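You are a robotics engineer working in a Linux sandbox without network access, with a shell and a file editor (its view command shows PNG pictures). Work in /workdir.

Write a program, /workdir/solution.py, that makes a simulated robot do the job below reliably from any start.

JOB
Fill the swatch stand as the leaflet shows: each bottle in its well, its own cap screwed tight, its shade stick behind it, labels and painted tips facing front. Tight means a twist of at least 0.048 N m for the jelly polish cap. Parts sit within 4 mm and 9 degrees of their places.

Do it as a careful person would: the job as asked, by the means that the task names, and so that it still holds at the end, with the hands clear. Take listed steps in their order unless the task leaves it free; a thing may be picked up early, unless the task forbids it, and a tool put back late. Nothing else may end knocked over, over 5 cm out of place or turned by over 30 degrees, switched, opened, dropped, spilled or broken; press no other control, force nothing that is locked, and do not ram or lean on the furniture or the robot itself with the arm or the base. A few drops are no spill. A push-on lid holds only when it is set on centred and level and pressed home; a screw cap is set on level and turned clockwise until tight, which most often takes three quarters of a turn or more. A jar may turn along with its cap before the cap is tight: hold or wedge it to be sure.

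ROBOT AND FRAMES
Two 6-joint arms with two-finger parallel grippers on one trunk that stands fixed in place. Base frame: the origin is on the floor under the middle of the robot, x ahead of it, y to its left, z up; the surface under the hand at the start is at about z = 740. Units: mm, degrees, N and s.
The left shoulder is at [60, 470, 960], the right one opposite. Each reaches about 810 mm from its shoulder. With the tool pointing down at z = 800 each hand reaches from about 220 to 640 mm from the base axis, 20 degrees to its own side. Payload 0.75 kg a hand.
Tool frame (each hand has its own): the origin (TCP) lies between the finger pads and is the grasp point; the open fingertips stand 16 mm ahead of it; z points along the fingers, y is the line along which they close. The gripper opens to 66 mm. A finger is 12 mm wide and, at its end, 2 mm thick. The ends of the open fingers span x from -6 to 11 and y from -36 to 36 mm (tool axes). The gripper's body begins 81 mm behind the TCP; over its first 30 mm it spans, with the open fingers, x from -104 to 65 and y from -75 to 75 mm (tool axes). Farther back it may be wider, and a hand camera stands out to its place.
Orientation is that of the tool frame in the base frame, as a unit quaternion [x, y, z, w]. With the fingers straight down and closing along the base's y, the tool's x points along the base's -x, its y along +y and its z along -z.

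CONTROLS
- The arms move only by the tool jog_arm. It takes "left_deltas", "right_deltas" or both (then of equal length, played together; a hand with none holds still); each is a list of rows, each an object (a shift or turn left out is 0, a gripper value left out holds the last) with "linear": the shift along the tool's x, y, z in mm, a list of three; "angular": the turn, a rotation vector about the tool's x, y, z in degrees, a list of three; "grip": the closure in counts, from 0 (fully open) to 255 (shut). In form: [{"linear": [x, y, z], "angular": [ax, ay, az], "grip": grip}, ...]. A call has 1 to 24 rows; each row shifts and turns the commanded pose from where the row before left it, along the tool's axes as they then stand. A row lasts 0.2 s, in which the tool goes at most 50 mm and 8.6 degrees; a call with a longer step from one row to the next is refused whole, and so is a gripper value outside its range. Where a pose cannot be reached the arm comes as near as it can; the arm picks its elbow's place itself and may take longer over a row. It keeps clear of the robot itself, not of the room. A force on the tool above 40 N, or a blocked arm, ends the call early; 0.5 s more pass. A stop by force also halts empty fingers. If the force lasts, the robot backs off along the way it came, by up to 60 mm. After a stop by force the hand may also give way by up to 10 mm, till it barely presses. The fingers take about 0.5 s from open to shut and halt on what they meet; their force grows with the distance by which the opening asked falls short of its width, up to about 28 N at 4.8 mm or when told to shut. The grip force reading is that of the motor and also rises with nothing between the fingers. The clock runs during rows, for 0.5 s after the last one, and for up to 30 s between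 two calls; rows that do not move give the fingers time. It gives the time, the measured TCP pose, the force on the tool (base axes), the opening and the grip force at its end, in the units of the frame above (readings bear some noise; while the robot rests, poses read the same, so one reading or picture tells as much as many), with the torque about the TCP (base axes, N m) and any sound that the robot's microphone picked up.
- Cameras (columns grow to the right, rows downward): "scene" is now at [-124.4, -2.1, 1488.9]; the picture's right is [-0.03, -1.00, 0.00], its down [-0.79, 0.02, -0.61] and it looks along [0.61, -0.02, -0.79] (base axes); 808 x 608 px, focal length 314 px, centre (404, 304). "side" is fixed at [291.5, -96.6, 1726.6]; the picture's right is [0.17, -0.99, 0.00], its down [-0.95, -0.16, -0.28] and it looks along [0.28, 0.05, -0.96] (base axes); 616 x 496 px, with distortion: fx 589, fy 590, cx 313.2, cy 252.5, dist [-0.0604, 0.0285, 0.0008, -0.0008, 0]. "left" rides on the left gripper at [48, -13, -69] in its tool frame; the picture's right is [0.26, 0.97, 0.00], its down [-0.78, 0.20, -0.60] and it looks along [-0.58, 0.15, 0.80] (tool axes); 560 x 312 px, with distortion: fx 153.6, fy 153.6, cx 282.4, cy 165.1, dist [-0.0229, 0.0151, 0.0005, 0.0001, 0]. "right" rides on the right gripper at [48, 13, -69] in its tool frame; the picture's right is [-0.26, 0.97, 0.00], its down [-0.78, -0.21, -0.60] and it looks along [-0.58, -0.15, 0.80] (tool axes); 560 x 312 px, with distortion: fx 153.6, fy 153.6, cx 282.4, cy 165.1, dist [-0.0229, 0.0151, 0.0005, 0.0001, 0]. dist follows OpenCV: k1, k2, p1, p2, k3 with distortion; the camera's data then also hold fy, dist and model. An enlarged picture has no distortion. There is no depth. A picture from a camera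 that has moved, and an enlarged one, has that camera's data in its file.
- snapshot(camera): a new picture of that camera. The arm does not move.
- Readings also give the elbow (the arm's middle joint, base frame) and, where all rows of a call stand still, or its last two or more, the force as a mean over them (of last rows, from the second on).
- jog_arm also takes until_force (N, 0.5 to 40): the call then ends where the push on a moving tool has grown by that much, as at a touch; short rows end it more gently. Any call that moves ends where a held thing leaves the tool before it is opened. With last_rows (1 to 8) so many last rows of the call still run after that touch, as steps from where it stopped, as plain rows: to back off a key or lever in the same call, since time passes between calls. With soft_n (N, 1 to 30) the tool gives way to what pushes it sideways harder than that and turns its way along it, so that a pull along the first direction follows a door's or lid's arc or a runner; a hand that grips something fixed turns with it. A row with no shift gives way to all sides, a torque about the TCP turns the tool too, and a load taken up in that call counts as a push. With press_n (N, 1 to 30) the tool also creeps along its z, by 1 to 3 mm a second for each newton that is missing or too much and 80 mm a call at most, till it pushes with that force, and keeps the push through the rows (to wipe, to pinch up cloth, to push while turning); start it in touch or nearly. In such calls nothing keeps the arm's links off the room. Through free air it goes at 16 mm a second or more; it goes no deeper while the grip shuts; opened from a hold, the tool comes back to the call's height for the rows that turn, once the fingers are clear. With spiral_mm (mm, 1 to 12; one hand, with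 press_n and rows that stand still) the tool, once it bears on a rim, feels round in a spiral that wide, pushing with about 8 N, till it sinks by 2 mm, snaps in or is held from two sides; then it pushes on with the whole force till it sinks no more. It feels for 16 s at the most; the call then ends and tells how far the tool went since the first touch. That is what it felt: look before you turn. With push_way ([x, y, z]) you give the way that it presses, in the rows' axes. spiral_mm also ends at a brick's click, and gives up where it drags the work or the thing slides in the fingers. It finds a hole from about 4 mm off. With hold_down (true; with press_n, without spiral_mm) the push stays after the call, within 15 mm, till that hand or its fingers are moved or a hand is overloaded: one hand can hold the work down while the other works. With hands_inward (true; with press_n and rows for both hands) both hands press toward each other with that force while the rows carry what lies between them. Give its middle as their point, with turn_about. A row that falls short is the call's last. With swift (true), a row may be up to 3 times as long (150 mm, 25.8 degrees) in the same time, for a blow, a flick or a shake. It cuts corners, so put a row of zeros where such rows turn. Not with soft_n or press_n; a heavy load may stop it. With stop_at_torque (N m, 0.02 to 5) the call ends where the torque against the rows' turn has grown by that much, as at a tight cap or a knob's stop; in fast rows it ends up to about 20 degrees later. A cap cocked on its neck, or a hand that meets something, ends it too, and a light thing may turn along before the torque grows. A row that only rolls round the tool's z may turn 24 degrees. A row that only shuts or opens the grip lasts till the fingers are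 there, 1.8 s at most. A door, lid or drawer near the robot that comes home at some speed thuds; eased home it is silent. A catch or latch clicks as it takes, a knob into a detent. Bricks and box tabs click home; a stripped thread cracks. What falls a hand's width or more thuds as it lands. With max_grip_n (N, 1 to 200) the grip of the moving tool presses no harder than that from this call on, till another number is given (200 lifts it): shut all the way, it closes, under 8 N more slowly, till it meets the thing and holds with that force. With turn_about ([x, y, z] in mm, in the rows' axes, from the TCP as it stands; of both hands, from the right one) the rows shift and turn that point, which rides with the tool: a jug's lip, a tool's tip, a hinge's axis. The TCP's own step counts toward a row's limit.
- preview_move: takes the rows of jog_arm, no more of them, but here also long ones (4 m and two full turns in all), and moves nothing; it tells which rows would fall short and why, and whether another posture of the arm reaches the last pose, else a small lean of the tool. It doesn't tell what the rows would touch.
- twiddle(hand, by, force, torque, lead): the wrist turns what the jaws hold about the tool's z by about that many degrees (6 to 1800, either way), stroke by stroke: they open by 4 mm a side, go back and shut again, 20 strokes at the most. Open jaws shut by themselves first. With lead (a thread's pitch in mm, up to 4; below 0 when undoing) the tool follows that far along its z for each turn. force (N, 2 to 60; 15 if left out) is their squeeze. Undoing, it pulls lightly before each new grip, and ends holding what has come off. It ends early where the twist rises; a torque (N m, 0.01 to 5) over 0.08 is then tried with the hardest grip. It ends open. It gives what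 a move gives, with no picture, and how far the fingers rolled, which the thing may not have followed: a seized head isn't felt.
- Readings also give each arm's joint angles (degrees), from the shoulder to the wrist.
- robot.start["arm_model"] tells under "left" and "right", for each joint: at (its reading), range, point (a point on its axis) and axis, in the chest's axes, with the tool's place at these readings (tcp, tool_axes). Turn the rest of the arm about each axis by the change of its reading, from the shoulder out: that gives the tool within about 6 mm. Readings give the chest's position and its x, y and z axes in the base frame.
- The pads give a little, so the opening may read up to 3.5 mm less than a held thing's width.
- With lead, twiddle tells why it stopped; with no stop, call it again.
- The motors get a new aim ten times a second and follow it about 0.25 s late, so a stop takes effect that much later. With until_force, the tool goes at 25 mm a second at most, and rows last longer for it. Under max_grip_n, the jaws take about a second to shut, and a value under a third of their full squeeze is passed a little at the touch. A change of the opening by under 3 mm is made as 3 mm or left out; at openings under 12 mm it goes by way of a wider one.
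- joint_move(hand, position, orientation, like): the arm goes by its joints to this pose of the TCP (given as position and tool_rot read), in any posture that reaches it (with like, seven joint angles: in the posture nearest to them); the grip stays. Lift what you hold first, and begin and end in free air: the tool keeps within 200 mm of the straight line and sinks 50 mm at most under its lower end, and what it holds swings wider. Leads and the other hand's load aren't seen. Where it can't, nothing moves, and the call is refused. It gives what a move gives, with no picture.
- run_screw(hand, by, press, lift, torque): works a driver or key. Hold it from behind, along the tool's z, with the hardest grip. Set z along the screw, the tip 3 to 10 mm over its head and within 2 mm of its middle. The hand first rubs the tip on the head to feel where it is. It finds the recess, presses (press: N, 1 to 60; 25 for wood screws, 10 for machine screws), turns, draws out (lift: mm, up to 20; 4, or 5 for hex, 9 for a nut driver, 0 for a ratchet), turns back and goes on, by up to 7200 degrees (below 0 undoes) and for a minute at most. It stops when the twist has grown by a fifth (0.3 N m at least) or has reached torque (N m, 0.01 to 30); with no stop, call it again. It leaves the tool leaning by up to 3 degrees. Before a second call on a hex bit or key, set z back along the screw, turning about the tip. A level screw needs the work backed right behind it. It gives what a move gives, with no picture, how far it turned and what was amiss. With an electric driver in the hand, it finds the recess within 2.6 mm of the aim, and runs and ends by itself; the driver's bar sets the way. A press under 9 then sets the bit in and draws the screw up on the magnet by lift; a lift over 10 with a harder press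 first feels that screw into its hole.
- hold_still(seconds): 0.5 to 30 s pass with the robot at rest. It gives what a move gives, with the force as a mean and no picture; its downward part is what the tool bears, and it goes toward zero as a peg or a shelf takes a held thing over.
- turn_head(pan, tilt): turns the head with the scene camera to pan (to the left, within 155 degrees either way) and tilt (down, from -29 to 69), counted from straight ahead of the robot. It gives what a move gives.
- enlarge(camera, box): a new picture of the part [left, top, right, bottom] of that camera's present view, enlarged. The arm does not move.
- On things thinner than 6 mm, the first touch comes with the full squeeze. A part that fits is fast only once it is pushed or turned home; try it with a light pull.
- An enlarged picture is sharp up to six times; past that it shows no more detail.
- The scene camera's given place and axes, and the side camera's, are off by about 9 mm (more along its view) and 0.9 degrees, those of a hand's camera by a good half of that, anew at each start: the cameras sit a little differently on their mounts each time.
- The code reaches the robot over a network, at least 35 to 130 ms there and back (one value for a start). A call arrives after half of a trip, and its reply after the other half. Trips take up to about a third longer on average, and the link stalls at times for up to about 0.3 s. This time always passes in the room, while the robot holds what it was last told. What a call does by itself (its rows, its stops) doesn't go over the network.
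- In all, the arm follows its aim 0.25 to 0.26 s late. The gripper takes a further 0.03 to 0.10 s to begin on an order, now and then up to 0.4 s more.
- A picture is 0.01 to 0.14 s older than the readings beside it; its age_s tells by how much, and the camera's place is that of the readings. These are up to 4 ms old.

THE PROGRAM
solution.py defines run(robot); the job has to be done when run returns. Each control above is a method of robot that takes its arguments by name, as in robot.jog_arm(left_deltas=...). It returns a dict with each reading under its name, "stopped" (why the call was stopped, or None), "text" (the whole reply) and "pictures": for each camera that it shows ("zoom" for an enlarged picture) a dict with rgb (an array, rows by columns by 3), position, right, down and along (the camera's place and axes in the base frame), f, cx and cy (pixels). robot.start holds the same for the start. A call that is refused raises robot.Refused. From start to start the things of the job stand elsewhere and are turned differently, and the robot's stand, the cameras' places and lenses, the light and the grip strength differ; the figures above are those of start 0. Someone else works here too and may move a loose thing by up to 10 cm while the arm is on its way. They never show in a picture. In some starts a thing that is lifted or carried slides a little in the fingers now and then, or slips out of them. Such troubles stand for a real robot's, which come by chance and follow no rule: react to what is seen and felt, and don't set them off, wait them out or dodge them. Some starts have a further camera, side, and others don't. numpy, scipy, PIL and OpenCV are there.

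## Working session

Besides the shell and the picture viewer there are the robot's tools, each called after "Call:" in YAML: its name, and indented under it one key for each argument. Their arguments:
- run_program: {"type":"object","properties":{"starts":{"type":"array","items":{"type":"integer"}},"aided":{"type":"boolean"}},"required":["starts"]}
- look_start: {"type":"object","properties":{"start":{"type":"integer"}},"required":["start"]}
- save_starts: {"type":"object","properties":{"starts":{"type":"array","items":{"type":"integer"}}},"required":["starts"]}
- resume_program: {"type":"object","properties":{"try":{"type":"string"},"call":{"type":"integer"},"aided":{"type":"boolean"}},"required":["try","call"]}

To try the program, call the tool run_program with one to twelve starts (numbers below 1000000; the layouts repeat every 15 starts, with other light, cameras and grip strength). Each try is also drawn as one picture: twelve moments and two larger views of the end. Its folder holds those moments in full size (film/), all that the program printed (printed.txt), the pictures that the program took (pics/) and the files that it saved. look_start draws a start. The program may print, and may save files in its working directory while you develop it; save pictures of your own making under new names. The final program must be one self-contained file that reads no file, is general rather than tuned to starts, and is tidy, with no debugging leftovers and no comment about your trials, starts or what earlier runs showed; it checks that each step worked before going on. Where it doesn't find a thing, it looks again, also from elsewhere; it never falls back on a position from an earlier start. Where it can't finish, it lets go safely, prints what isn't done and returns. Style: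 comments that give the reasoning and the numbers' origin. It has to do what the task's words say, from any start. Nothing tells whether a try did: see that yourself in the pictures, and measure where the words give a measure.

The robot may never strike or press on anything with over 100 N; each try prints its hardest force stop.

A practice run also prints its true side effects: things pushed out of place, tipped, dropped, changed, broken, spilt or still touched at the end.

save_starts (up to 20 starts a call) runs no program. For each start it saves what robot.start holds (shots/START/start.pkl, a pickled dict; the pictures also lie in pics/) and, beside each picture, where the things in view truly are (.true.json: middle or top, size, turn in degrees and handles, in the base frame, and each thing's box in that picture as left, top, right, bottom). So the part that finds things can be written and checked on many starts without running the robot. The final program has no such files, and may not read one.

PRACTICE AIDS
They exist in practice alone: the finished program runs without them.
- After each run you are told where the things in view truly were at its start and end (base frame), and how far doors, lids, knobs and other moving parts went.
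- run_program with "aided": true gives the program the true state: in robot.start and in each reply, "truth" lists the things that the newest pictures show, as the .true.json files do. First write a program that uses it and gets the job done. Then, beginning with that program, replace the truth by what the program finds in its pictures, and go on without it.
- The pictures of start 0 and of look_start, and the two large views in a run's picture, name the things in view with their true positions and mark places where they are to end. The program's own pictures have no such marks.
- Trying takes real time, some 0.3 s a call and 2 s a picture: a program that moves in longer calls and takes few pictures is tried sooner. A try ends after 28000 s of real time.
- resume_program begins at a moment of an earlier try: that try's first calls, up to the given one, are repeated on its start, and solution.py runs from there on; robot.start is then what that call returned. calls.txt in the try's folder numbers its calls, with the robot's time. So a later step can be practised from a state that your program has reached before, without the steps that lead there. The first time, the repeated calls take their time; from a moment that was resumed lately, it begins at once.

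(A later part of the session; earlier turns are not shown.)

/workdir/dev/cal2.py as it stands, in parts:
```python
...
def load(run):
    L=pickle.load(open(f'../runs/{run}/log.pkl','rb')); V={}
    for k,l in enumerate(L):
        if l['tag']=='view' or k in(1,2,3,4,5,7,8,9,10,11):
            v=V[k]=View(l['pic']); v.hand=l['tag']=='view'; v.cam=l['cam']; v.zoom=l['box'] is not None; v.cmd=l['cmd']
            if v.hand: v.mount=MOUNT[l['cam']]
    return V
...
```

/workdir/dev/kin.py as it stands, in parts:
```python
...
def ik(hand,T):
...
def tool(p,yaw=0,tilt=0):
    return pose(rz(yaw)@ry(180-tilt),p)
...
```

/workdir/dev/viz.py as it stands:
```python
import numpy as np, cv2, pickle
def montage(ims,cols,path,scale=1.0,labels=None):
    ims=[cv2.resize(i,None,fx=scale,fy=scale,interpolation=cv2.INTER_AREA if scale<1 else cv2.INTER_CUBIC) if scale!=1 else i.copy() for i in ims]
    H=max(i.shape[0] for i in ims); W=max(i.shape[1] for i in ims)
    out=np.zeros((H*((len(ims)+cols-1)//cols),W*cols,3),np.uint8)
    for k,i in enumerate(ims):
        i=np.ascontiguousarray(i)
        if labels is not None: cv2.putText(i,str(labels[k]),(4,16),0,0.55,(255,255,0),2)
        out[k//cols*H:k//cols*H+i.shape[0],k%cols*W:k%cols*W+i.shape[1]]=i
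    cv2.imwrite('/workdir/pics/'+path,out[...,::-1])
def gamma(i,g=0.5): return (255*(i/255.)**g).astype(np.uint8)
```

View /workdir/start0/pics/000_scene.png

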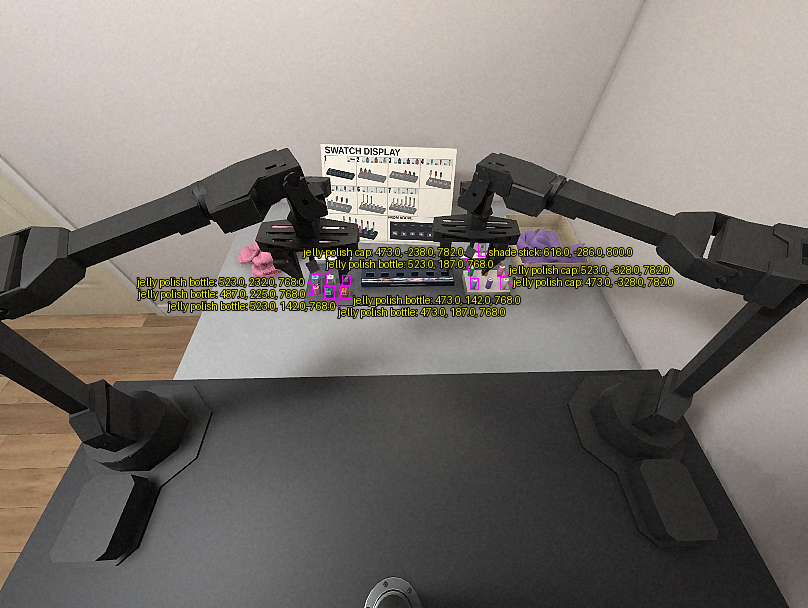

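```bash
cd /workdir/dev; cat e2.py | head -60; cat e3.py; python -c "
import pickle
from viz import *
L=pickle.load(open('../runs/005_start2/log.pkl','rb'))
for k,l in enumerate(L[:14]): print(k,l['cam'],l['box'],l['tag'])
montage([L[k]['pic']['rgb'] for k in (2,3,4,5)],2,'a.png')
"; cat ../shots/2/pics/*scene.true.json | head -c 2500
```

```text
def run(robot):
    np.set_printoptions(precision=2,suppress=True,linewidth=200)
    log=[]
    cmd={h:rpose(robot.start,h) for h in SIDE}
    last={}
    def go(h,T,grip=None,**kw):
        assert ik(h,T) is not None,(h,T)
        rows=rows_to(cmd[h],T,**kw)
        if grip is not None: rows[0]['grip']=grip
        rows+= [{}]*3
        for i in range(0,len(rows),24): r=robot.jog_arm(**{h+'_deltas':rows[i:i+24]})
        cmd[h]=T
        if r['stopped']: print(r['stopped'])
    def shot(cam,box=None,tag=''):
        r=robot.enlarge(camera=cam,box=box) if box else robot.snapshot(camera=cam)
        p=r['pictures']['zoom' if box else cam]
        log.append(dict(cam=cam,box=box,tag=tag,pic=p,r={k:v for k,v in r.items() if k not in('pictures','text')},cmd={h:cmd[h].copy() for h in SIDE}))
        return p
    def zoom(cam,p,X,w):
        d=np.array(X)-p['position']; z=d@p['along']
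        u,v=p['cx']+p['f']*(d@p['right'])/z,p['cy']+p['f']*(d@p['down'])/z
        H,W=p['rgb'].shape[:2]; h=w*H/W
        shot(cam,[int(u-w/2),int(v-h/2),int(u+w/2),int(v+h/2)])
    go('left',tool([330,400,1000])); go('right',tool([330,-400,1000]))
    robot.turn_head(pan=-3,tilt=48)
    p=shot('scene'); zoom('scene',p,[530,-50,760],260)
    for y in (190,30,-130,-285): zoom('scene',p,[540,y,780],80)
    p=shot('side'); zoom('side',p,[540,-50,760],400)
    for y in (190,30,-130,-285): zoom('side',p,[540,y,780],120)
    # fingers against the wall, at several openings
    for h in SIDE:
        s=SIDE[h]
        go(h,tool([380,s*300,950],0,10))
        for g in (0,80,160,210,255):
            go(h,cmd[h],grip=g); shot(h,None,'fing'); shot(h,[170,70,390,193],'fing')
        go(h,cmd[h],grip=0)
    # one hand seen by the other
    go('right',tool([400,-60,950],0,0)); go('left',tool([400,130,1000],-90,45)); shot('left',None,'body')
    go('right',tool([400,-60,950],90,0)); shot('left',None,'body')
    go('right',tool([400,-60,950],45,0)); shot('left',None,'body')
    go('right',tool([330,-400,1000]))
    P={'left':[(470,190,860,0,0),(480,190,830,0,20),(450,190,830,0,40),(480,100,830,-40,30),(500,57,810,0,40),(500,15,810,0,45),(510,-20,820,-40,50),(450,20,830,0,25),(540,20,850,0,55),(500,57,880,0,30),(570,190,850,0,40),(560,190,870,-20,20),(400,0,850,0,0),(400,0,850,-45,30),(500,57,810,0,40)],
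       'right':[(470,-280,870,0,0),(480,-280,850,0,20),(440,-280,840,0,40),(500,-155,810,0,0),(500,-110,810,0,20),(500,-70,810,0,35),(500,-27,810,0,45),(500,15,820,40,45),(500,50,820,45,55),(540,-60,850,0,50),(570,-285,860,0,40),(400,0,850,0,0),(400,0,850,45,30),(500,-70,810,0,35)]}
    for h in SIDE:
        s=SIDE[h]
        for x,y,z,yaw,tilt in P[h]:
            T=tool([x,y,z],yaw,tilt)
            if ik(h,T) is None: print('skip',h,x,y,z); continue
            U=cmd[h].copy(); U[2,3]=max(U[2,3],890); V=T.copy(); V[2,3]=max(z,890)
            if ik(h,U) is not None and ik(h,V) is not None: go(h,U); go(h,V)
            go(h,T); shot(h,None,'view'); shot(h,[140,5,420,161],'view')
        U=cmd[h].copy(); U[2,3]=900; go(h,U)
        go(h,tool([330,s*400,1000]))
    pickle.dump(log,open('log.pkl','wb'))
def run(robot):
    np.set_printoptions(precision=2,suppress=True,linewidth=200)
    log=[]
    A={h:Arm(robot,h) for h in SIDE}
    def shot(cam,box=None,tag=''):
        p=robot.enlarge(camera=cam,box=box or [0,0,560,312])['pictures']['zoom']
        log.append(dict(cam=cam,box=box,tag=tag,pic=p,T={h:A[h].T for h in SIDE},w={h:A[h].width for h in SIDE}))
    for h in SIDE: A[h].reset(tool([330,SIDE[h]*350,1000]))
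    a=A['left']
    for P in (tool([520,67,900],0,42),tool([400,200,900],0,20)):
        a.line(P); q0=ik('left',P); print('at',a.err(P))
        for sg in (1,-1):
            for d in np.r_[np.linspace(0.5,2.5,5)]*sg if sg>0 else np.linspace(2,-2,9):
                qc=q0+d*np.array([1,-1,1,1,1,1]); a.send([fk('left',qc)],2); print('%.1f'%d,a.q-qc,rq(a.r,'left')-qc)
    rng=np.random.default_rng(0)
    P=tool([520,67,880],0,42); a.line(P); a.settle(P,verbose=True)
    for k in range(6):
        P=P.copy(); P[:3,3]+=rng.normal(size=3)*1.2; print('target'); a.settle(P,6,verbose=True)
    for k in range(4):
        P=P.copy(); P[2,3]-=5; a.line(P); print('down',a.err(P))
    for k in range(3): a.read(robot.hold_still(seconds=2)); print('hold',a.err(P))
    if robot.start['pictures']['scene']['f']!=351.1: return
    a.line(tool([330,200,1000]))
    b=A['right']
    a.line(tool([380,20,960],-90,54))
    for yaw,g in ((0,0),(0,255),(90,0),(90,170),(-90,170),(45,170)):
        b.line(tool([380,-70,935],yaw,0)); b.send([],4,grip=g); shot('left',None,'body'); shot('left',[170,70,390,193],'body')
    pickle.dump(log,open('log.pkl','wb'))
0 scene None 
1 scene [277, 209, 537, 405] 
2 scene [280, 273, 360, 333] 
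3 scene [338, 270, 418, 331] 
4 scene [396, 268, 476, 328] 
5 scene [451, 266, 531, 326] 
6 side None 
7 side [101, 65, 501, 387] 
8 side [108, 186, 228, 283] 
9 side [196, 179, 316, 276] 
10 side [285, 172, 405, 269] 
11 side [370, 166, 490, 262] 
12 left None fing
13 left [170, 70, 390, 193] fing
{"time_s": 0.0, "things": [{"name": "jelly polish bottle", "centre": [523.0, 187.0, 768.0], "size": [22.0, 16.0, 40.0], "yaw": -90.0, "tilt": 0, "foot_top_z": [748.0, 788.0], "box": [351, 264, 361, 277]}, {"name": "shade stick", "centre": [616.0, -243.0, 800.0], "size": [11.0, 3.0, 100.0], "yaw": -90.0, "tilt": 2, "foot_top_z": [750.0, 850.0], "box": [504, 238, 515, 257]}, {"name": "jelly polish bottle", "centre": [473.0, 142.0, 768.0], "size": [22.0, 16.0, 40.0], "yaw": -90.0, "tilt": 0, "foot_top_z": [748.0, 788.0], "box": [365, 279, 374, 292]}, {"name": "shade stick", "centre": [616.0, 190.0, 800.0], "size": [11.0, 3.0, 100.0], "yaw": -90.0, "tilt": 2, "foot_top_z": [750.0, 850.0]}, {"name": "jelly polish bottle", "centre": [523.0, 232.0, 768.0], "size": [22.0, 16.0, 40.0], "yaw": -90.0, "tilt": 0, "foot_top_z": [748.0, 788.0], "box": [335, 263, 345, 276]}, {"name": "shade stick", "centre": [616.0, -329.0, 800.0], "size": [11.0, 3.0, 100.0], "yaw": -90.0, "tilt": 2, "foot_top_z": [750.0, 850.0]}, {"name": "jelly polish bottle", "centre": [473.0, 232.0, 768.0], "size": [22.0, 16.0, 40.0], "yaw": -90.0, "tilt": 0, "foot_top_z": [748.0, 788.0], "box": [332, 277, 342, 290]}, {"name": "shade stick", "centre": [616.0, 233.0, 800.0], "size": [11.0, 3.0, 100.0], "yaw": -90.0, "tilt": 2, "foot_top_z": [750.0, 850.0], "box": [340, 225, 347, 247]}, {"name": "jelly polish bottle", "centre": [523.0, 142.0, 768.0], "size": [22.0, 16.0, 40.0], "yaw": -90.0, "tilt": 0, "foot_top_z": [748.0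, 788.0], "box": [367, 265, 376, 278]}, {"name": "shade stick", "centre": [616.0, 147.0, 800.0], "size": [11.0, 3.0, 100.0], "yaw": -90.0, "tilt": 2, "foot_top_z": [750.0, 850.0], "box": [371, 227, 376, 249]}, {"name": "jelly polish bottle", "centre": [473.0, 187.0, 768.0], "size": [22.0, 16.0, 40.0], "yaw": -90.0, "tilt": 0, "foot_top_z": [748.0, 788.0], "box": [348, 278, 358, 291]}, {"name": "shade stick", "centre": [616.0, -286.0, 800.0], "size": [11.0, 3.0, 100.0], "yaw": -90.0, "tilt": 2, "foot_top_z": [750.0, 850.0]}, {"name": "jelly polish cap", "centre": [473.0, -328.0, 782.0], "size": [17.0, 17.0, 59.0], "yaw": -90.0, "tilt": 0, "foot_top_z": [753.0, 812.0], "box": [542, 284, 552, 296]}, {"name": "jelly polish cap", "centre": [523.0, -283.0, 782.0], "size": [17.0, 17.0, 59.0], "yaw": -90.0, "tilt": 0, "foot_top_z": [753.0, 812.0], "box": [522, 268, 532, 281]}, {"name": "jelly polish cap", "centre": [473.0, -238.0, 782.0], "size": [17.0, 17.0, 59.0], "yaw": -90.0, "tilt": 0, "
```

View /workdir/pics/a.png

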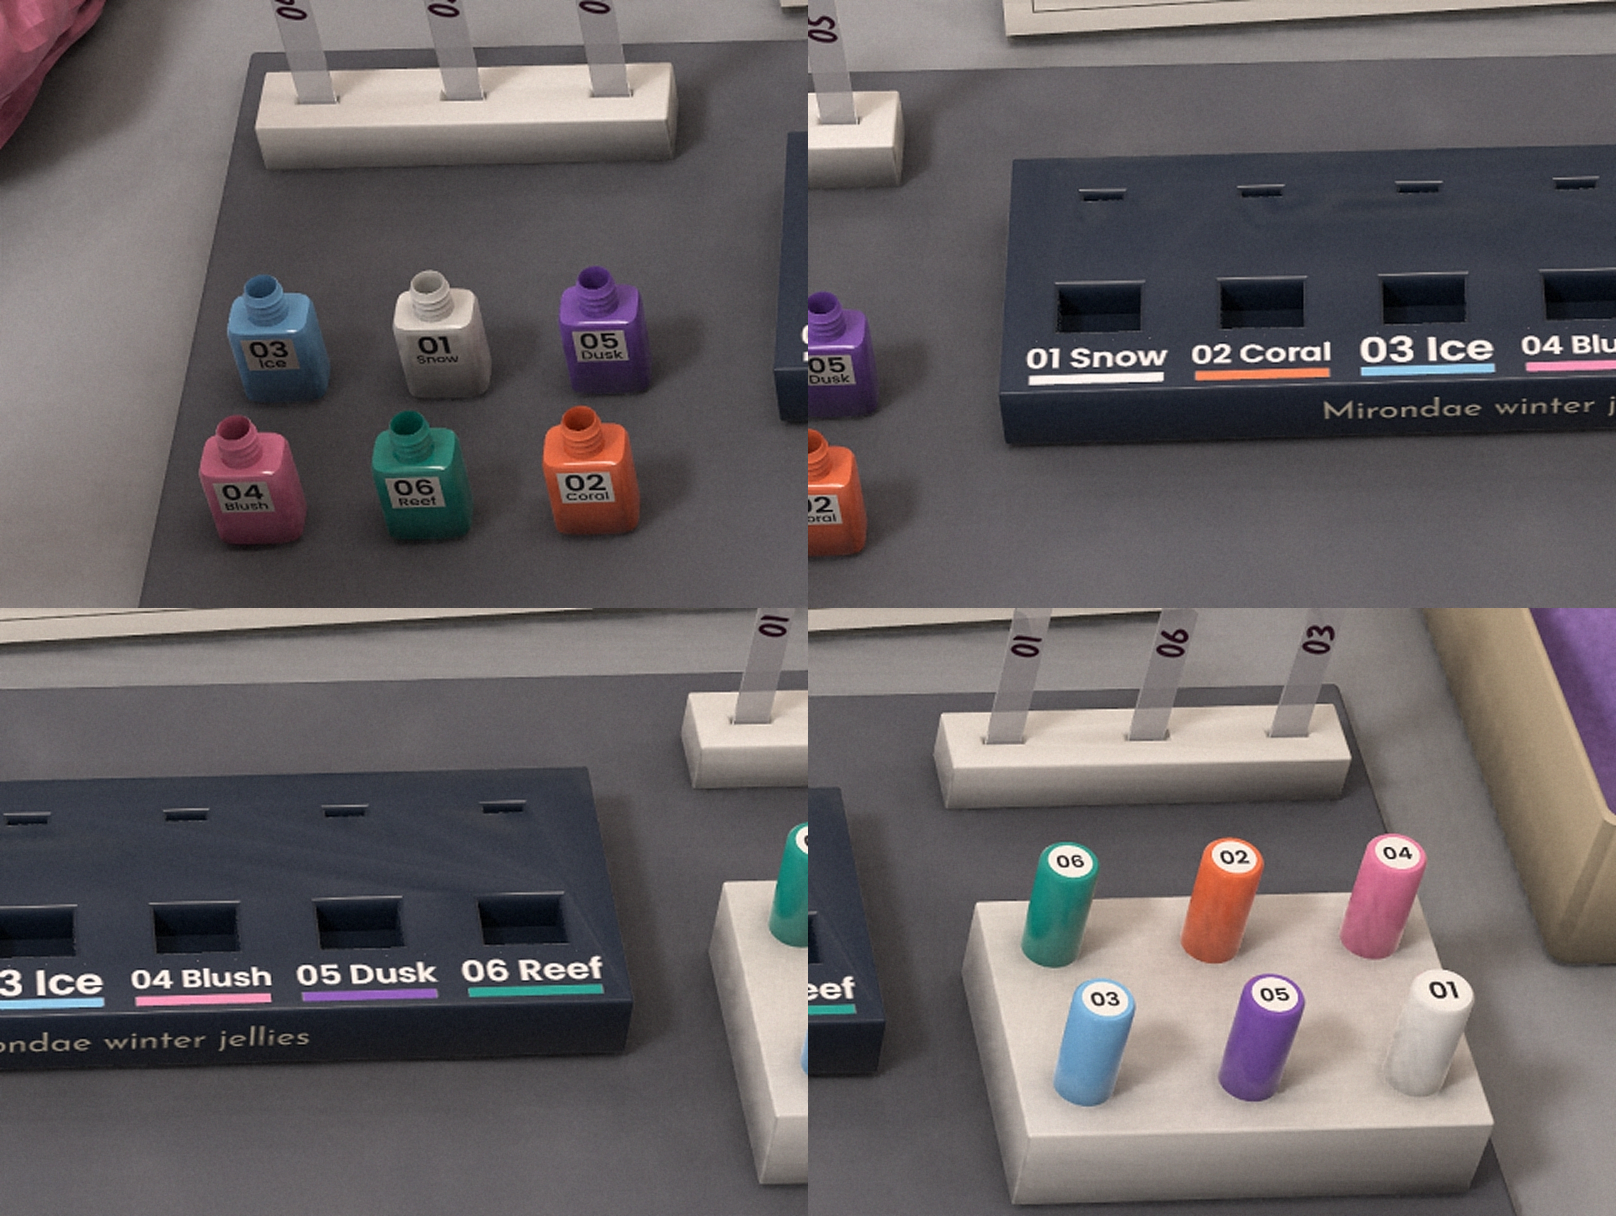

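```bash
cd /workdir/dev; python -c "
from kin import *
np.set_printoptions(precision=2,suppress=True,linewidth=200)
L=pickle.load(open('../runs/007_start2/log.pkl','rb'))
P=tool([520,67,900],0,42); q0=ik('left',P)
for tag,t,qc,q,qr,T,F in L[:110]:
    j=int(tag[1]) if tag[0]=='j' else 1
    print(tag,'%.2f'%(qc-q0)[j],q-q0,(qr-q0)[j].round(2),T[:3,3]-P[:3,3],F.round(0))
"
```

```text
start 0.00 [ 0.18 -0.37  0.17  0.41  0.51 -0.43] -0.17 [-2.6  0.3  1.8] [-4.  3.  1.]
j0 0.00 [ 0.16 -0.34  0.08  0.45  0.55 -0.49] 0.2 [-2.4  0.2  2. ] [-3.  5.  0.]
j0 0.06 [ 0.17 -0.29  0.01  0.41  0.56 -0.48] 0.1 [-2.2  0.   2. ] [-4.  4. -0.]
j0 0.12 [ 0.14 -0.27  0.    0.3   0.44 -0.27] 0.1 [-1.7 -0.1  2.1] [-3.  3.  0.]
j0 0.18 [ 0.14 -0.25 -0.06  0.32  0.47 -0.31] 0.1 [-1.6 -0.2  2.2] [-3.  5.  1.]
j0 0.24 [ 0.15 -0.22 -0.15  0.35  0.51 -0.35] 0.2 [-1.5 -0.4  2.3] [-3.  4.  0.]
j0 0.30 [ 0.13 -0.22 -0.15  0.31  0.23 -0.37] 0.2 [-1.1 -1.2  2.6] [-1.  1.  0.]
j0 0.36 [ 0.22 -0.28 -0.07  0.31  0.16 -0.24] 0.3 [-1.9 -1.9  2.7] [-0.  0.  1.]
j0 0.42 [ 0.39 -0.18 -0.21  0.31  0.26 -0.25] 0.4 [-2.8 -3.3  2.5] [-2.  2.  0.]
j0 0.48 [ 0.43 -0.1  -0.36  0.3   0.44 -0.28] 0.4 [-2.9 -3.5  2.5] [-1.  2.  0.]
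j0 0.54 [ 0.44 -0.07 -0.38  0.3   0.45 -0.28] 0.4 [-2.9 -3.6  2.4] [-2.  2.  1.]
j0 0.60 [ 0.55 -0.22 -0.07  0.08  0.11  0.01] 0.6 [-3.8 -4.5  2.5] [-2.  2. -0.]
j0 0.54 [ 0.59 -0.12 -0.25  0.06  0.34  0.08] 0.6 [-3.8 -4.6  2.5] [-2.  1.  0.]
j0 0.48 [ 0.59 -0.11 -0.24  0.05  0.33  0.09] 0.6 [-3.8 -4.6  2.4] [-2.  2.  0.]
j0 0.42 [ 0.59 -0.1  -0.23  0.05  0.32  0.1 ] 0.6 [-3.8 -4.6  2.3] [-2.  1.  0.]
j0 0.36 [ 0.58 -0.1  -0.22  0.04  0.3   0.11] 0.6 [-3.7 -4.5  2.2] [-0.  1.  1.]
j0 0.30 [ 0.41 -0.09 -0.29  0.29  0.31 -0.1 ] 0.4 [-2.8 -3.5  2.1] [-0.  0.  0.]
j0 0.24 [ 0.41 -0.08 -0.28  0.28  0.3  -0.09] 0.4 [-2.8 -3.5  2. ] [-1. -1.  1.]
j0 0.18 [ 0.24 -0.08 -0.26  0.31  0.17 -0.23] 0.3 [-1.6 -2.5  1.9] [ 0. -0.  1.]
j0 0.12 [ 0.23 -0.08 -0.22  0.29  0.14 -0.2 ] 0.3 [-1.6 -2.4  1.7] [0. 1. 1.]
j0 0.06 [ 0.22 -0.08 -0.18  0.26  0.1  -0.17] 0.3 [-1.6 -2.3  1.5] [-0. -1.  1.]
j0 0.00 [ 0.09 -0.09 -0.15  0.28  0.   -0.27] 0.1 [-0.7 -1.5  1.4] [ 0. -0.  0.]
j0 -0.06 [ 0.08 -0.09 -0.1   0.26 -0.03 -0.23] 0.1 [-0.7 -1.4  1.2] [0. 0. 1.]
j0 -0.12 [-0.06 -0.08 -0.06  0.36 -0.01 -0.06] -0.1 [ 0.  -0.1  0.7] [-2.  4.  1.]
j0 -0.18 [-0.06 -0.08 -0.06  0.21 -0.02 -0.22] -0.1 [0.3 0.  0.9] [-1.  2.  0.]
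j0 -0.24 [-0.07 -0.1  -0.03  0.2  -0.04 -0.21] -0.1 [0.3 0.1 0.9] [-2.  2. -0.]
j0 -0.30 [-0.09 -0.09 -0.02  0.2  -0.06 -0.21] -0.1 [0.4 0.2 0.8] [0. 0. 0.]
j0 -0.36 [-0.17 -0.04 -0.1   0.18  0.05 -0.2 ] -0.2 [1.1 1.  0.7] [-1. -0. -0.]
j0 -0.42 [-0.23  0.03 -0.26  0.21  0.19  0.  ] -0.2 [1.8 1.5 0.9] [-1.  0. -0.]
j0 -0.48 [-0.24  0.02 -0.22  0.19  0.17  0.02] -0.2 [1.8 1.6 0.8] [-0.  1.  0.]
j0 -0.54 [-0.37  0.01 -0.22  0.22  0.13  0.01] -0.4 [2.7 2.5 0.9] [-1.  1.  0.]
j0 -0.60 [-0.39  0.07 -0.31  0.2   0.24 -0.05] -0.4 [3.  2.8 0.8] [ 1. -1.  0.]
j0 -0.54 [-0.4   0.06 -0.27  0.18  0.21 -0.02] -0.4 [3.  2.9 0.6] [0. 0. 0.]
j0 -0.48 [-0.41  0.06 -0.26  0.18  0.2  -0.03] -0.4 [3.1 3.  0.6] [-1.  0.  0.]
j0 -0.42 [-0.41  0.06 -0.21  0.14  0.21  0.13] -0.4 [3.  3.2 0.4] [-1.  1.  0.]
j0 -0.36 [-0.37  0.07 -0.16 -0.11  0.18  0.45] -0.4 [3.1 3.2 0.4] [-0.  0.  0.]
j0 -0.30 [-0.43  0.   -0.09  0.14  0.04  0.18] -0.4 [3.  3.2 0.3] [-1.  2. -0.]
j0 -0.24 [-0.41  0.03 -0.1   0.38  0.15 -0.45] -0.4 [ 2.3  3.2 -0.4] [-2.  2.  1.]
j0 -0.18 [-0.38  0.07 -0.16  0.22  0.23 -0.13] -0.4 [ 2.5  3.2 -0.2] [0. 1. 0.]
j0 -0.12 [-0.26  0.03 -0.09  0.22  0.15 -0.09] -0.3 [ 1.5  2.1 -0.2] [-2.  2. -0.]
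j0 -0.06 [-0.18  0.07 -0.16  0.19  0.32 -0.07] -0.2 [ 1.1  1.9 -0.2] [-2.  3. -1.]
j0 0.00 [-0.09  0.14 -0.31  0.21  0.43 -0.06] -0.1 [ 0.7  1.1 -0.1] [-1.  3.  0.]
j1 0.00 [-0.08  0.14 -0.34  0.22  0.46 -0.07] 0.23 [0.7 1.  0. ] [-2.  3. -0.]
j1 0.15 [-0.08  0.12 -0.3   0.09  0.4   0.27] 0.23 [0.9 1.  0.3] [-0.  2.  1.]
j1 0.30 [-0.13  0.05 -0.2   0.48  0.21 -0.53] 0.23 [ 0.4  0.8 -0.2] [-0.  2.  1.]
j1 0.45 [-0.12  0.06 -0.19  0.46  0.21 -0.5 ] 0.23 [ 0.3  0.7 -0.3] [-1.  2.  0.]
j1 0.60 [-0.09  0.16 -0.2   0.19  0.2  -0.04] 0.33 [ 0.6  0.7 -0.8] [-0.  1.  1.]
j1 0.75 [-0.08  0.27 -0.44  0.29  0.19 -0.12] 0.33 [ 0.9 -0.2 -0.7] [ 0. -1.  2.]
j1 0.90 [-0.06  0.71 -0.17  0.06  0.13  0.14] 0.83 [ 0.2  0.9 -6.6] [-2.  3.  0.]
j1 1.05 [-0.03  0.74 -0.21  0.2   0.17 -0.3 ] 0.83 [-0.2  0.6 -6.9] [-2.  2.  1.]
j1 1.20 [-0.02  0.76 -0.21  0.18  0.16 -0.26] 0.93 [-0.3  0.5 -7.1] [-2.  2.  0.]
j1 1.35 [-0.03  0.96 -0.27  0.24  0.24 -0.18] 1.03 [-0.3  0.8 -8.9] [-1.  2.  1.]
j1 1.50 [-0.06  0.92 -0.15  0.24  0.06 -0.12] 1.13 [-0.3  0.8 -9.1] [-0.  1.  2.]
j1 1.65 [ 0.    1.13 -0.21 -0.12  0.13  0.42] 1.23 [ -0.1   0.8 -10.4] [ 1. -0.  0.]
j1 1.80 [-0.02  1.25 -0.25  0.01  0.12  0.11] 1.33 [ -0.2   0.8 -11.7] [-0.  0.  2.]
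j1 1.95 [ 0.    1.3  -0.01 -0.33 -0.19  0.29] 1.43 [ -0.2   0.7 -13. ] [ 1. -2.  2.]
j1 2.00 [ 0.01  1.38 -0.12 -0.21 -0.03  0.15] 1.43 [ -0.3   0.8 -13.4] [-0. -0.  2.]
j1 1.85 [-0.01  1.51 -0.17 -0.24  0.01  0.15] 1.53 [ -0.1   1.1 -14.4] [-1.  2.  0.]
j1 1.70 [ 0.    1.53 -0.15 -0.12  0.02  0.11] 1.63 [ -0.5   1.  -14.9] [-1.  1. -0.]
j1 1.55 [-0.02  1.47 -0.03 -0.02 -0.01  0.05] 1.63 [ -0.8   1.4 -15.2] [-2.  2.  0.]
j1 1.40 [-0.03  1.52 -0.23  0.29  0.43 -0.46] 1.63 [ -1.1   2.1 -15.3] [-4.  4.  0.]
j1 1.25 [-0.01  1.5  -0.14  0.13  0.3  -0.16] 1.63 [ -1.1   1.9 -15.3] [-0.  1. -0.]
j1 1.10 [-0.01  1.47 -0.08  0.14  0.21 -0.  ] 1.63 [ -1.2   1.8 -15.3] [-2.  1. -0.]
j1 0.95 [-0.02  1.51 -0.25  0.48  0.39 -0.55] 1.63 [ -1.5   1.6 -15.3] [-3.  4. -0.]
j1 0.80 [-0.03  1.52 -0.32  0.38  0.39 -0.53] 1.63 [ -1.    1.6 -14.8] [-0.  2. -0.]
j1 0.65 [-0.03  1.53 -0.35  0.39  0.41 -0.54] 1.63 [ -1.    1.5 -14.8] [-0.  2. -0.]
j1 0.50 [-0.01  1.52 -0.34  0.26  0.37 -0.19] 1.63 [ -0.9   1.3 -14.5] [ 1. -1.  0.]
j1 0.35 [ 0.01  1.55 -0.41  0.27  0.45 -0.1 ] 1.63 [ -0.9   1.2 -14.4] [ 0. -1. -2.]
j1 0.20 [ 0.    1.49 -0.32  0.29  0.32 -0.06] 1.63 [ -1.    1.1 -14.3] [ 1. -1. -1.]
j1 0.05 [ 0.01  1.52 -0.4   0.45  0.42 -0.44] 1.63 [ -1.2   1.  -14.4] [-0. -1. -0.]
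j1 -0.10 [-0.01  1.46 -0.33  0.49  0.29 -0.43] 1.53 [ -1.2   0.9 -14.2] [ 1. -2. -2.]
j1 -0.25 [ 0.04  1.43 -0.26 -0.01  0.21  0.32] 1.53 [ -0.7   0.8 -13.5] [ 4. -4. -1.]
j1 -0.40 [ 0.04  1.42 -0.26 -0.    0.22  0.31] 1.53 [ -0.7   0.8 -13.4] [ 1. -3. -2.]
j1 -0.55 [ 0.04  1.44 -0.39  0.18  0.35 -0.13] 1.53 [ -0.8   0.7 -13.2] [ 0. -2. -2.]
j1 -0.70 [ 0.04  1.4  -0.35  0.18  0.35 -0.13] 1.43 [ -0.9   0.8 -13. ] [ 1. -0. -2.]
j1 -0.85 [ 0.03  1.33 -0.5   0.32  0.51 -0.34] 1.33 [ -0.7   0.7 -11.6] [ 3. -2. -1.]
j1 -1.00 [ 0.01  1.22 -0.5   0.38  0.58 -0.45] 1.23 [ -0.7   0.9 -10.6] [ 2. -2. -2.]
j1 -1.15 [ 0.03  0.84 -0.28  0.14  0.28  0.01] 0.93 [-0.5  0.3 -7.4] [ 2. -4. -2.]
j1 -1.30 [ 0.01  0.64 -0.2   0.44  0.28 -0.21] 0.83 [-1.   0.4 -6.4] [ 2. -3. -1.]
j1 -1.45 [-0.04  0.57 -0.42  0.61  0.34 -0.47] 0.63 [-0.3  0.1 -4.6] [ 2. -3. -2.]
j1 -1.60 [ 0.01  0.44 -0.36  0.52  0.33 -0.26] 0.53 [-0.6 -0.2 -3.5] [ 2. -3. -1.]
j1 -1.75 [-0.    0.35 -0.3   0.42  0.28 -0.33] 0.43 [-0.4 -0.1 -2.7] [ 1. -2. -2.]
j1 -1.90 [-0.02  0.15 -0.2   0.41  0.15 -0.2 ] 0.33 [-0.3 -0.2 -1.1] [ 1. -1. -2.]
j1 -2.00 [ 0.    0.08 -0.41  0.37  0.36 -0.2 ] 0.13 [ 0.1 -0.4  0.9] [ 2. -3. -2.]
j1 -1.85 [-0.02 -0.   -0.32  0.41  0.24 -0.2 ] 0.13 [ 0.1 -0.4  1.2] [ 2. -2. -1.]
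j1 -1.70 [-0.01 -0.04 -0.32  0.43  0.28 -0.23] 0.03 [ 0.  -0.4  1.6] [ 2. -3. -1.]
j1 -1.55 [-0.02 -0.07 -0.33  0.34  0.21 -0.04] 0.03 [ 0.3 -0.6  2.1] [ 2. -2. -1.]
j1 -1.40 [-0.01 -0.04 -0.35  0.32  0.22 -0.27] 0.03 [ 0.3 -0.6  1.9] [ 2. -2. -0.]
j1 -1.25 [ 0.01 -0.07 -0.21  0.08  0.1   0.22] 0.03 [ 0.3 -0.6  1.9] [ 4. -4.  0.]
j1 -1.10 [-0.01 -0.08 -0.15  0.08 -0.01  0.37] 0.03 [ 0.4 -0.6  1.7] [ 4. -5. -0.]
j1 -0.95 [ 0.03 -0.04 -0.23  0.25  0.54 -0.15] 0.03 [-0.4  0.6  1.1] [-2.  2. -1.]
j1 -0.80 [ 0.03 -0.05 -0.28  0.28  0.59 -0.19] 0.03 [-0.4  0.5  1.4] [-3.  2. -1.]
j1 -0.65 [ 0.01 -0.09 -0.25  0.33  0.52 -0.1 ] -0.07 [-0.3  0.5  1.7] [-2.  0.  0.]
j1 -0.50 [-0.03 -0.16 -0.16  0.26  0.24  0.  ] -0.07 [0.1 0.2 2.1] [-1.  2.  0.]
j1 -0.35 [ 0.03 -0.06 -0.34  0.23  0.51 -0.17] -0.07 [0.  0.1 2.1] [ 0.  0. -0.]
j1 -0.20 [-0.01 -0.12 -0.23  0.35  0.1  -0.23] -0.07 [ 0.1 -0.7  2.1] [ 0. -1.  1.]
j1 -0.05 [ 0.04 -0.09 -0.2  -0.   -0.05  0.21] 0.03 [ 0.4 -1.2  2.3] [-1.  1. -0.]
j2 -0.00 [ 0.03 -0.05 -0.32  0.41  0.38 -0.33] -0.43 [-0.3 -0.4  1.7] [-3.  4. -0.]
j2 0.15 [ 0.03 -0.04 -0.35  0.41  0.39 -0.34] -0.43 [-0.3 -0.5  1.7] [-1.  2.  0.]
j2 0.30 [ 0.03 -0.06 -0.29  0.28  0.26 -0.08] -0.43 [-0.1 -0.6  1.8] [ 1. -2.  2.]
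j2 0.45 [ 0.02 -0.05 -0.27  0.26  0.23 -0.07] -0.33 [ 0.  -0.5  1.6] [ 1. -1.  1.]
j2 0.60 [ 0.01 -0.01 -0.18  0.17  0.58 -0.11] -0.23 [-0.3  1.1  0.6] [-2.  3.  1.]
j2 0.75 [ 0.02 -0.01 -0.15  0.15  0.56 -0.07] -0.23 [-0.4  1.1  0.4] [-1.  1.  1.]
j2 0.90 [ 0.04 -0.06  0.11 -0.13  0.47  0.44] -0.13 [-0.6  1.7 -0.1] [ 2. -1.  2.]
j2 1.05 [ 0.03 -0.01  0.28  0.05  0.4   0.19] 0.17 [-1.4  2.  -2. ] [ 1. -0.  1.]
j2 1.20 [ 0.02 -0.05  0.88  0.02 -0.04  0.27] 0.77 [-2.6  2.7 -5.1] [ 0. -0.  0.]
j2 1.35 [ 0.03 -0.03  0.87  0.11  0.09  0.19] 0.77 [-2.9  3.  -5.5] [ 1. -1.  1.]
j2 1.50 [ 0.05 -0.08  1.06 -0.06  0.39  0.11] 0.77 [-3.4  4.6 -6. ] [-1.  1.  1.]
j2 1.35 [ 0.03  0.04  0.8   0.5   0.49 -0.56] 0.77 [-3.8  3.9 -6.7] [-0. -0.  1.]
j2 1.20 [ 0.04  0.04  0.88  0.13  0.42 -0.16] 0.77 [-3.3  4.1 -6.4] [-2.  3.  0.]
```

```bash
cd /workdir/dev; python -c "
import pickle
from viz import *
L=pickle.load(open('../runs/005_start2/log.pkl','rb'))
F=[l for l in L if l['tag']=='fing']
montage([gamma(F[k]['pic']['rgb'],.6) for k in (0,1,5,9,11,15)],2,'a.png',1.3)
L=pickle.load(open('../runs/006_start2/log.pkl','rb'))
F=[l for l in L if l['tag']=='body']
montage([gamma(F[k]['pic']['rgb'],.6) for k in (0,1,4,5,8,9)],2,'b.png',1.3)
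"
```

```text
(no output)
```

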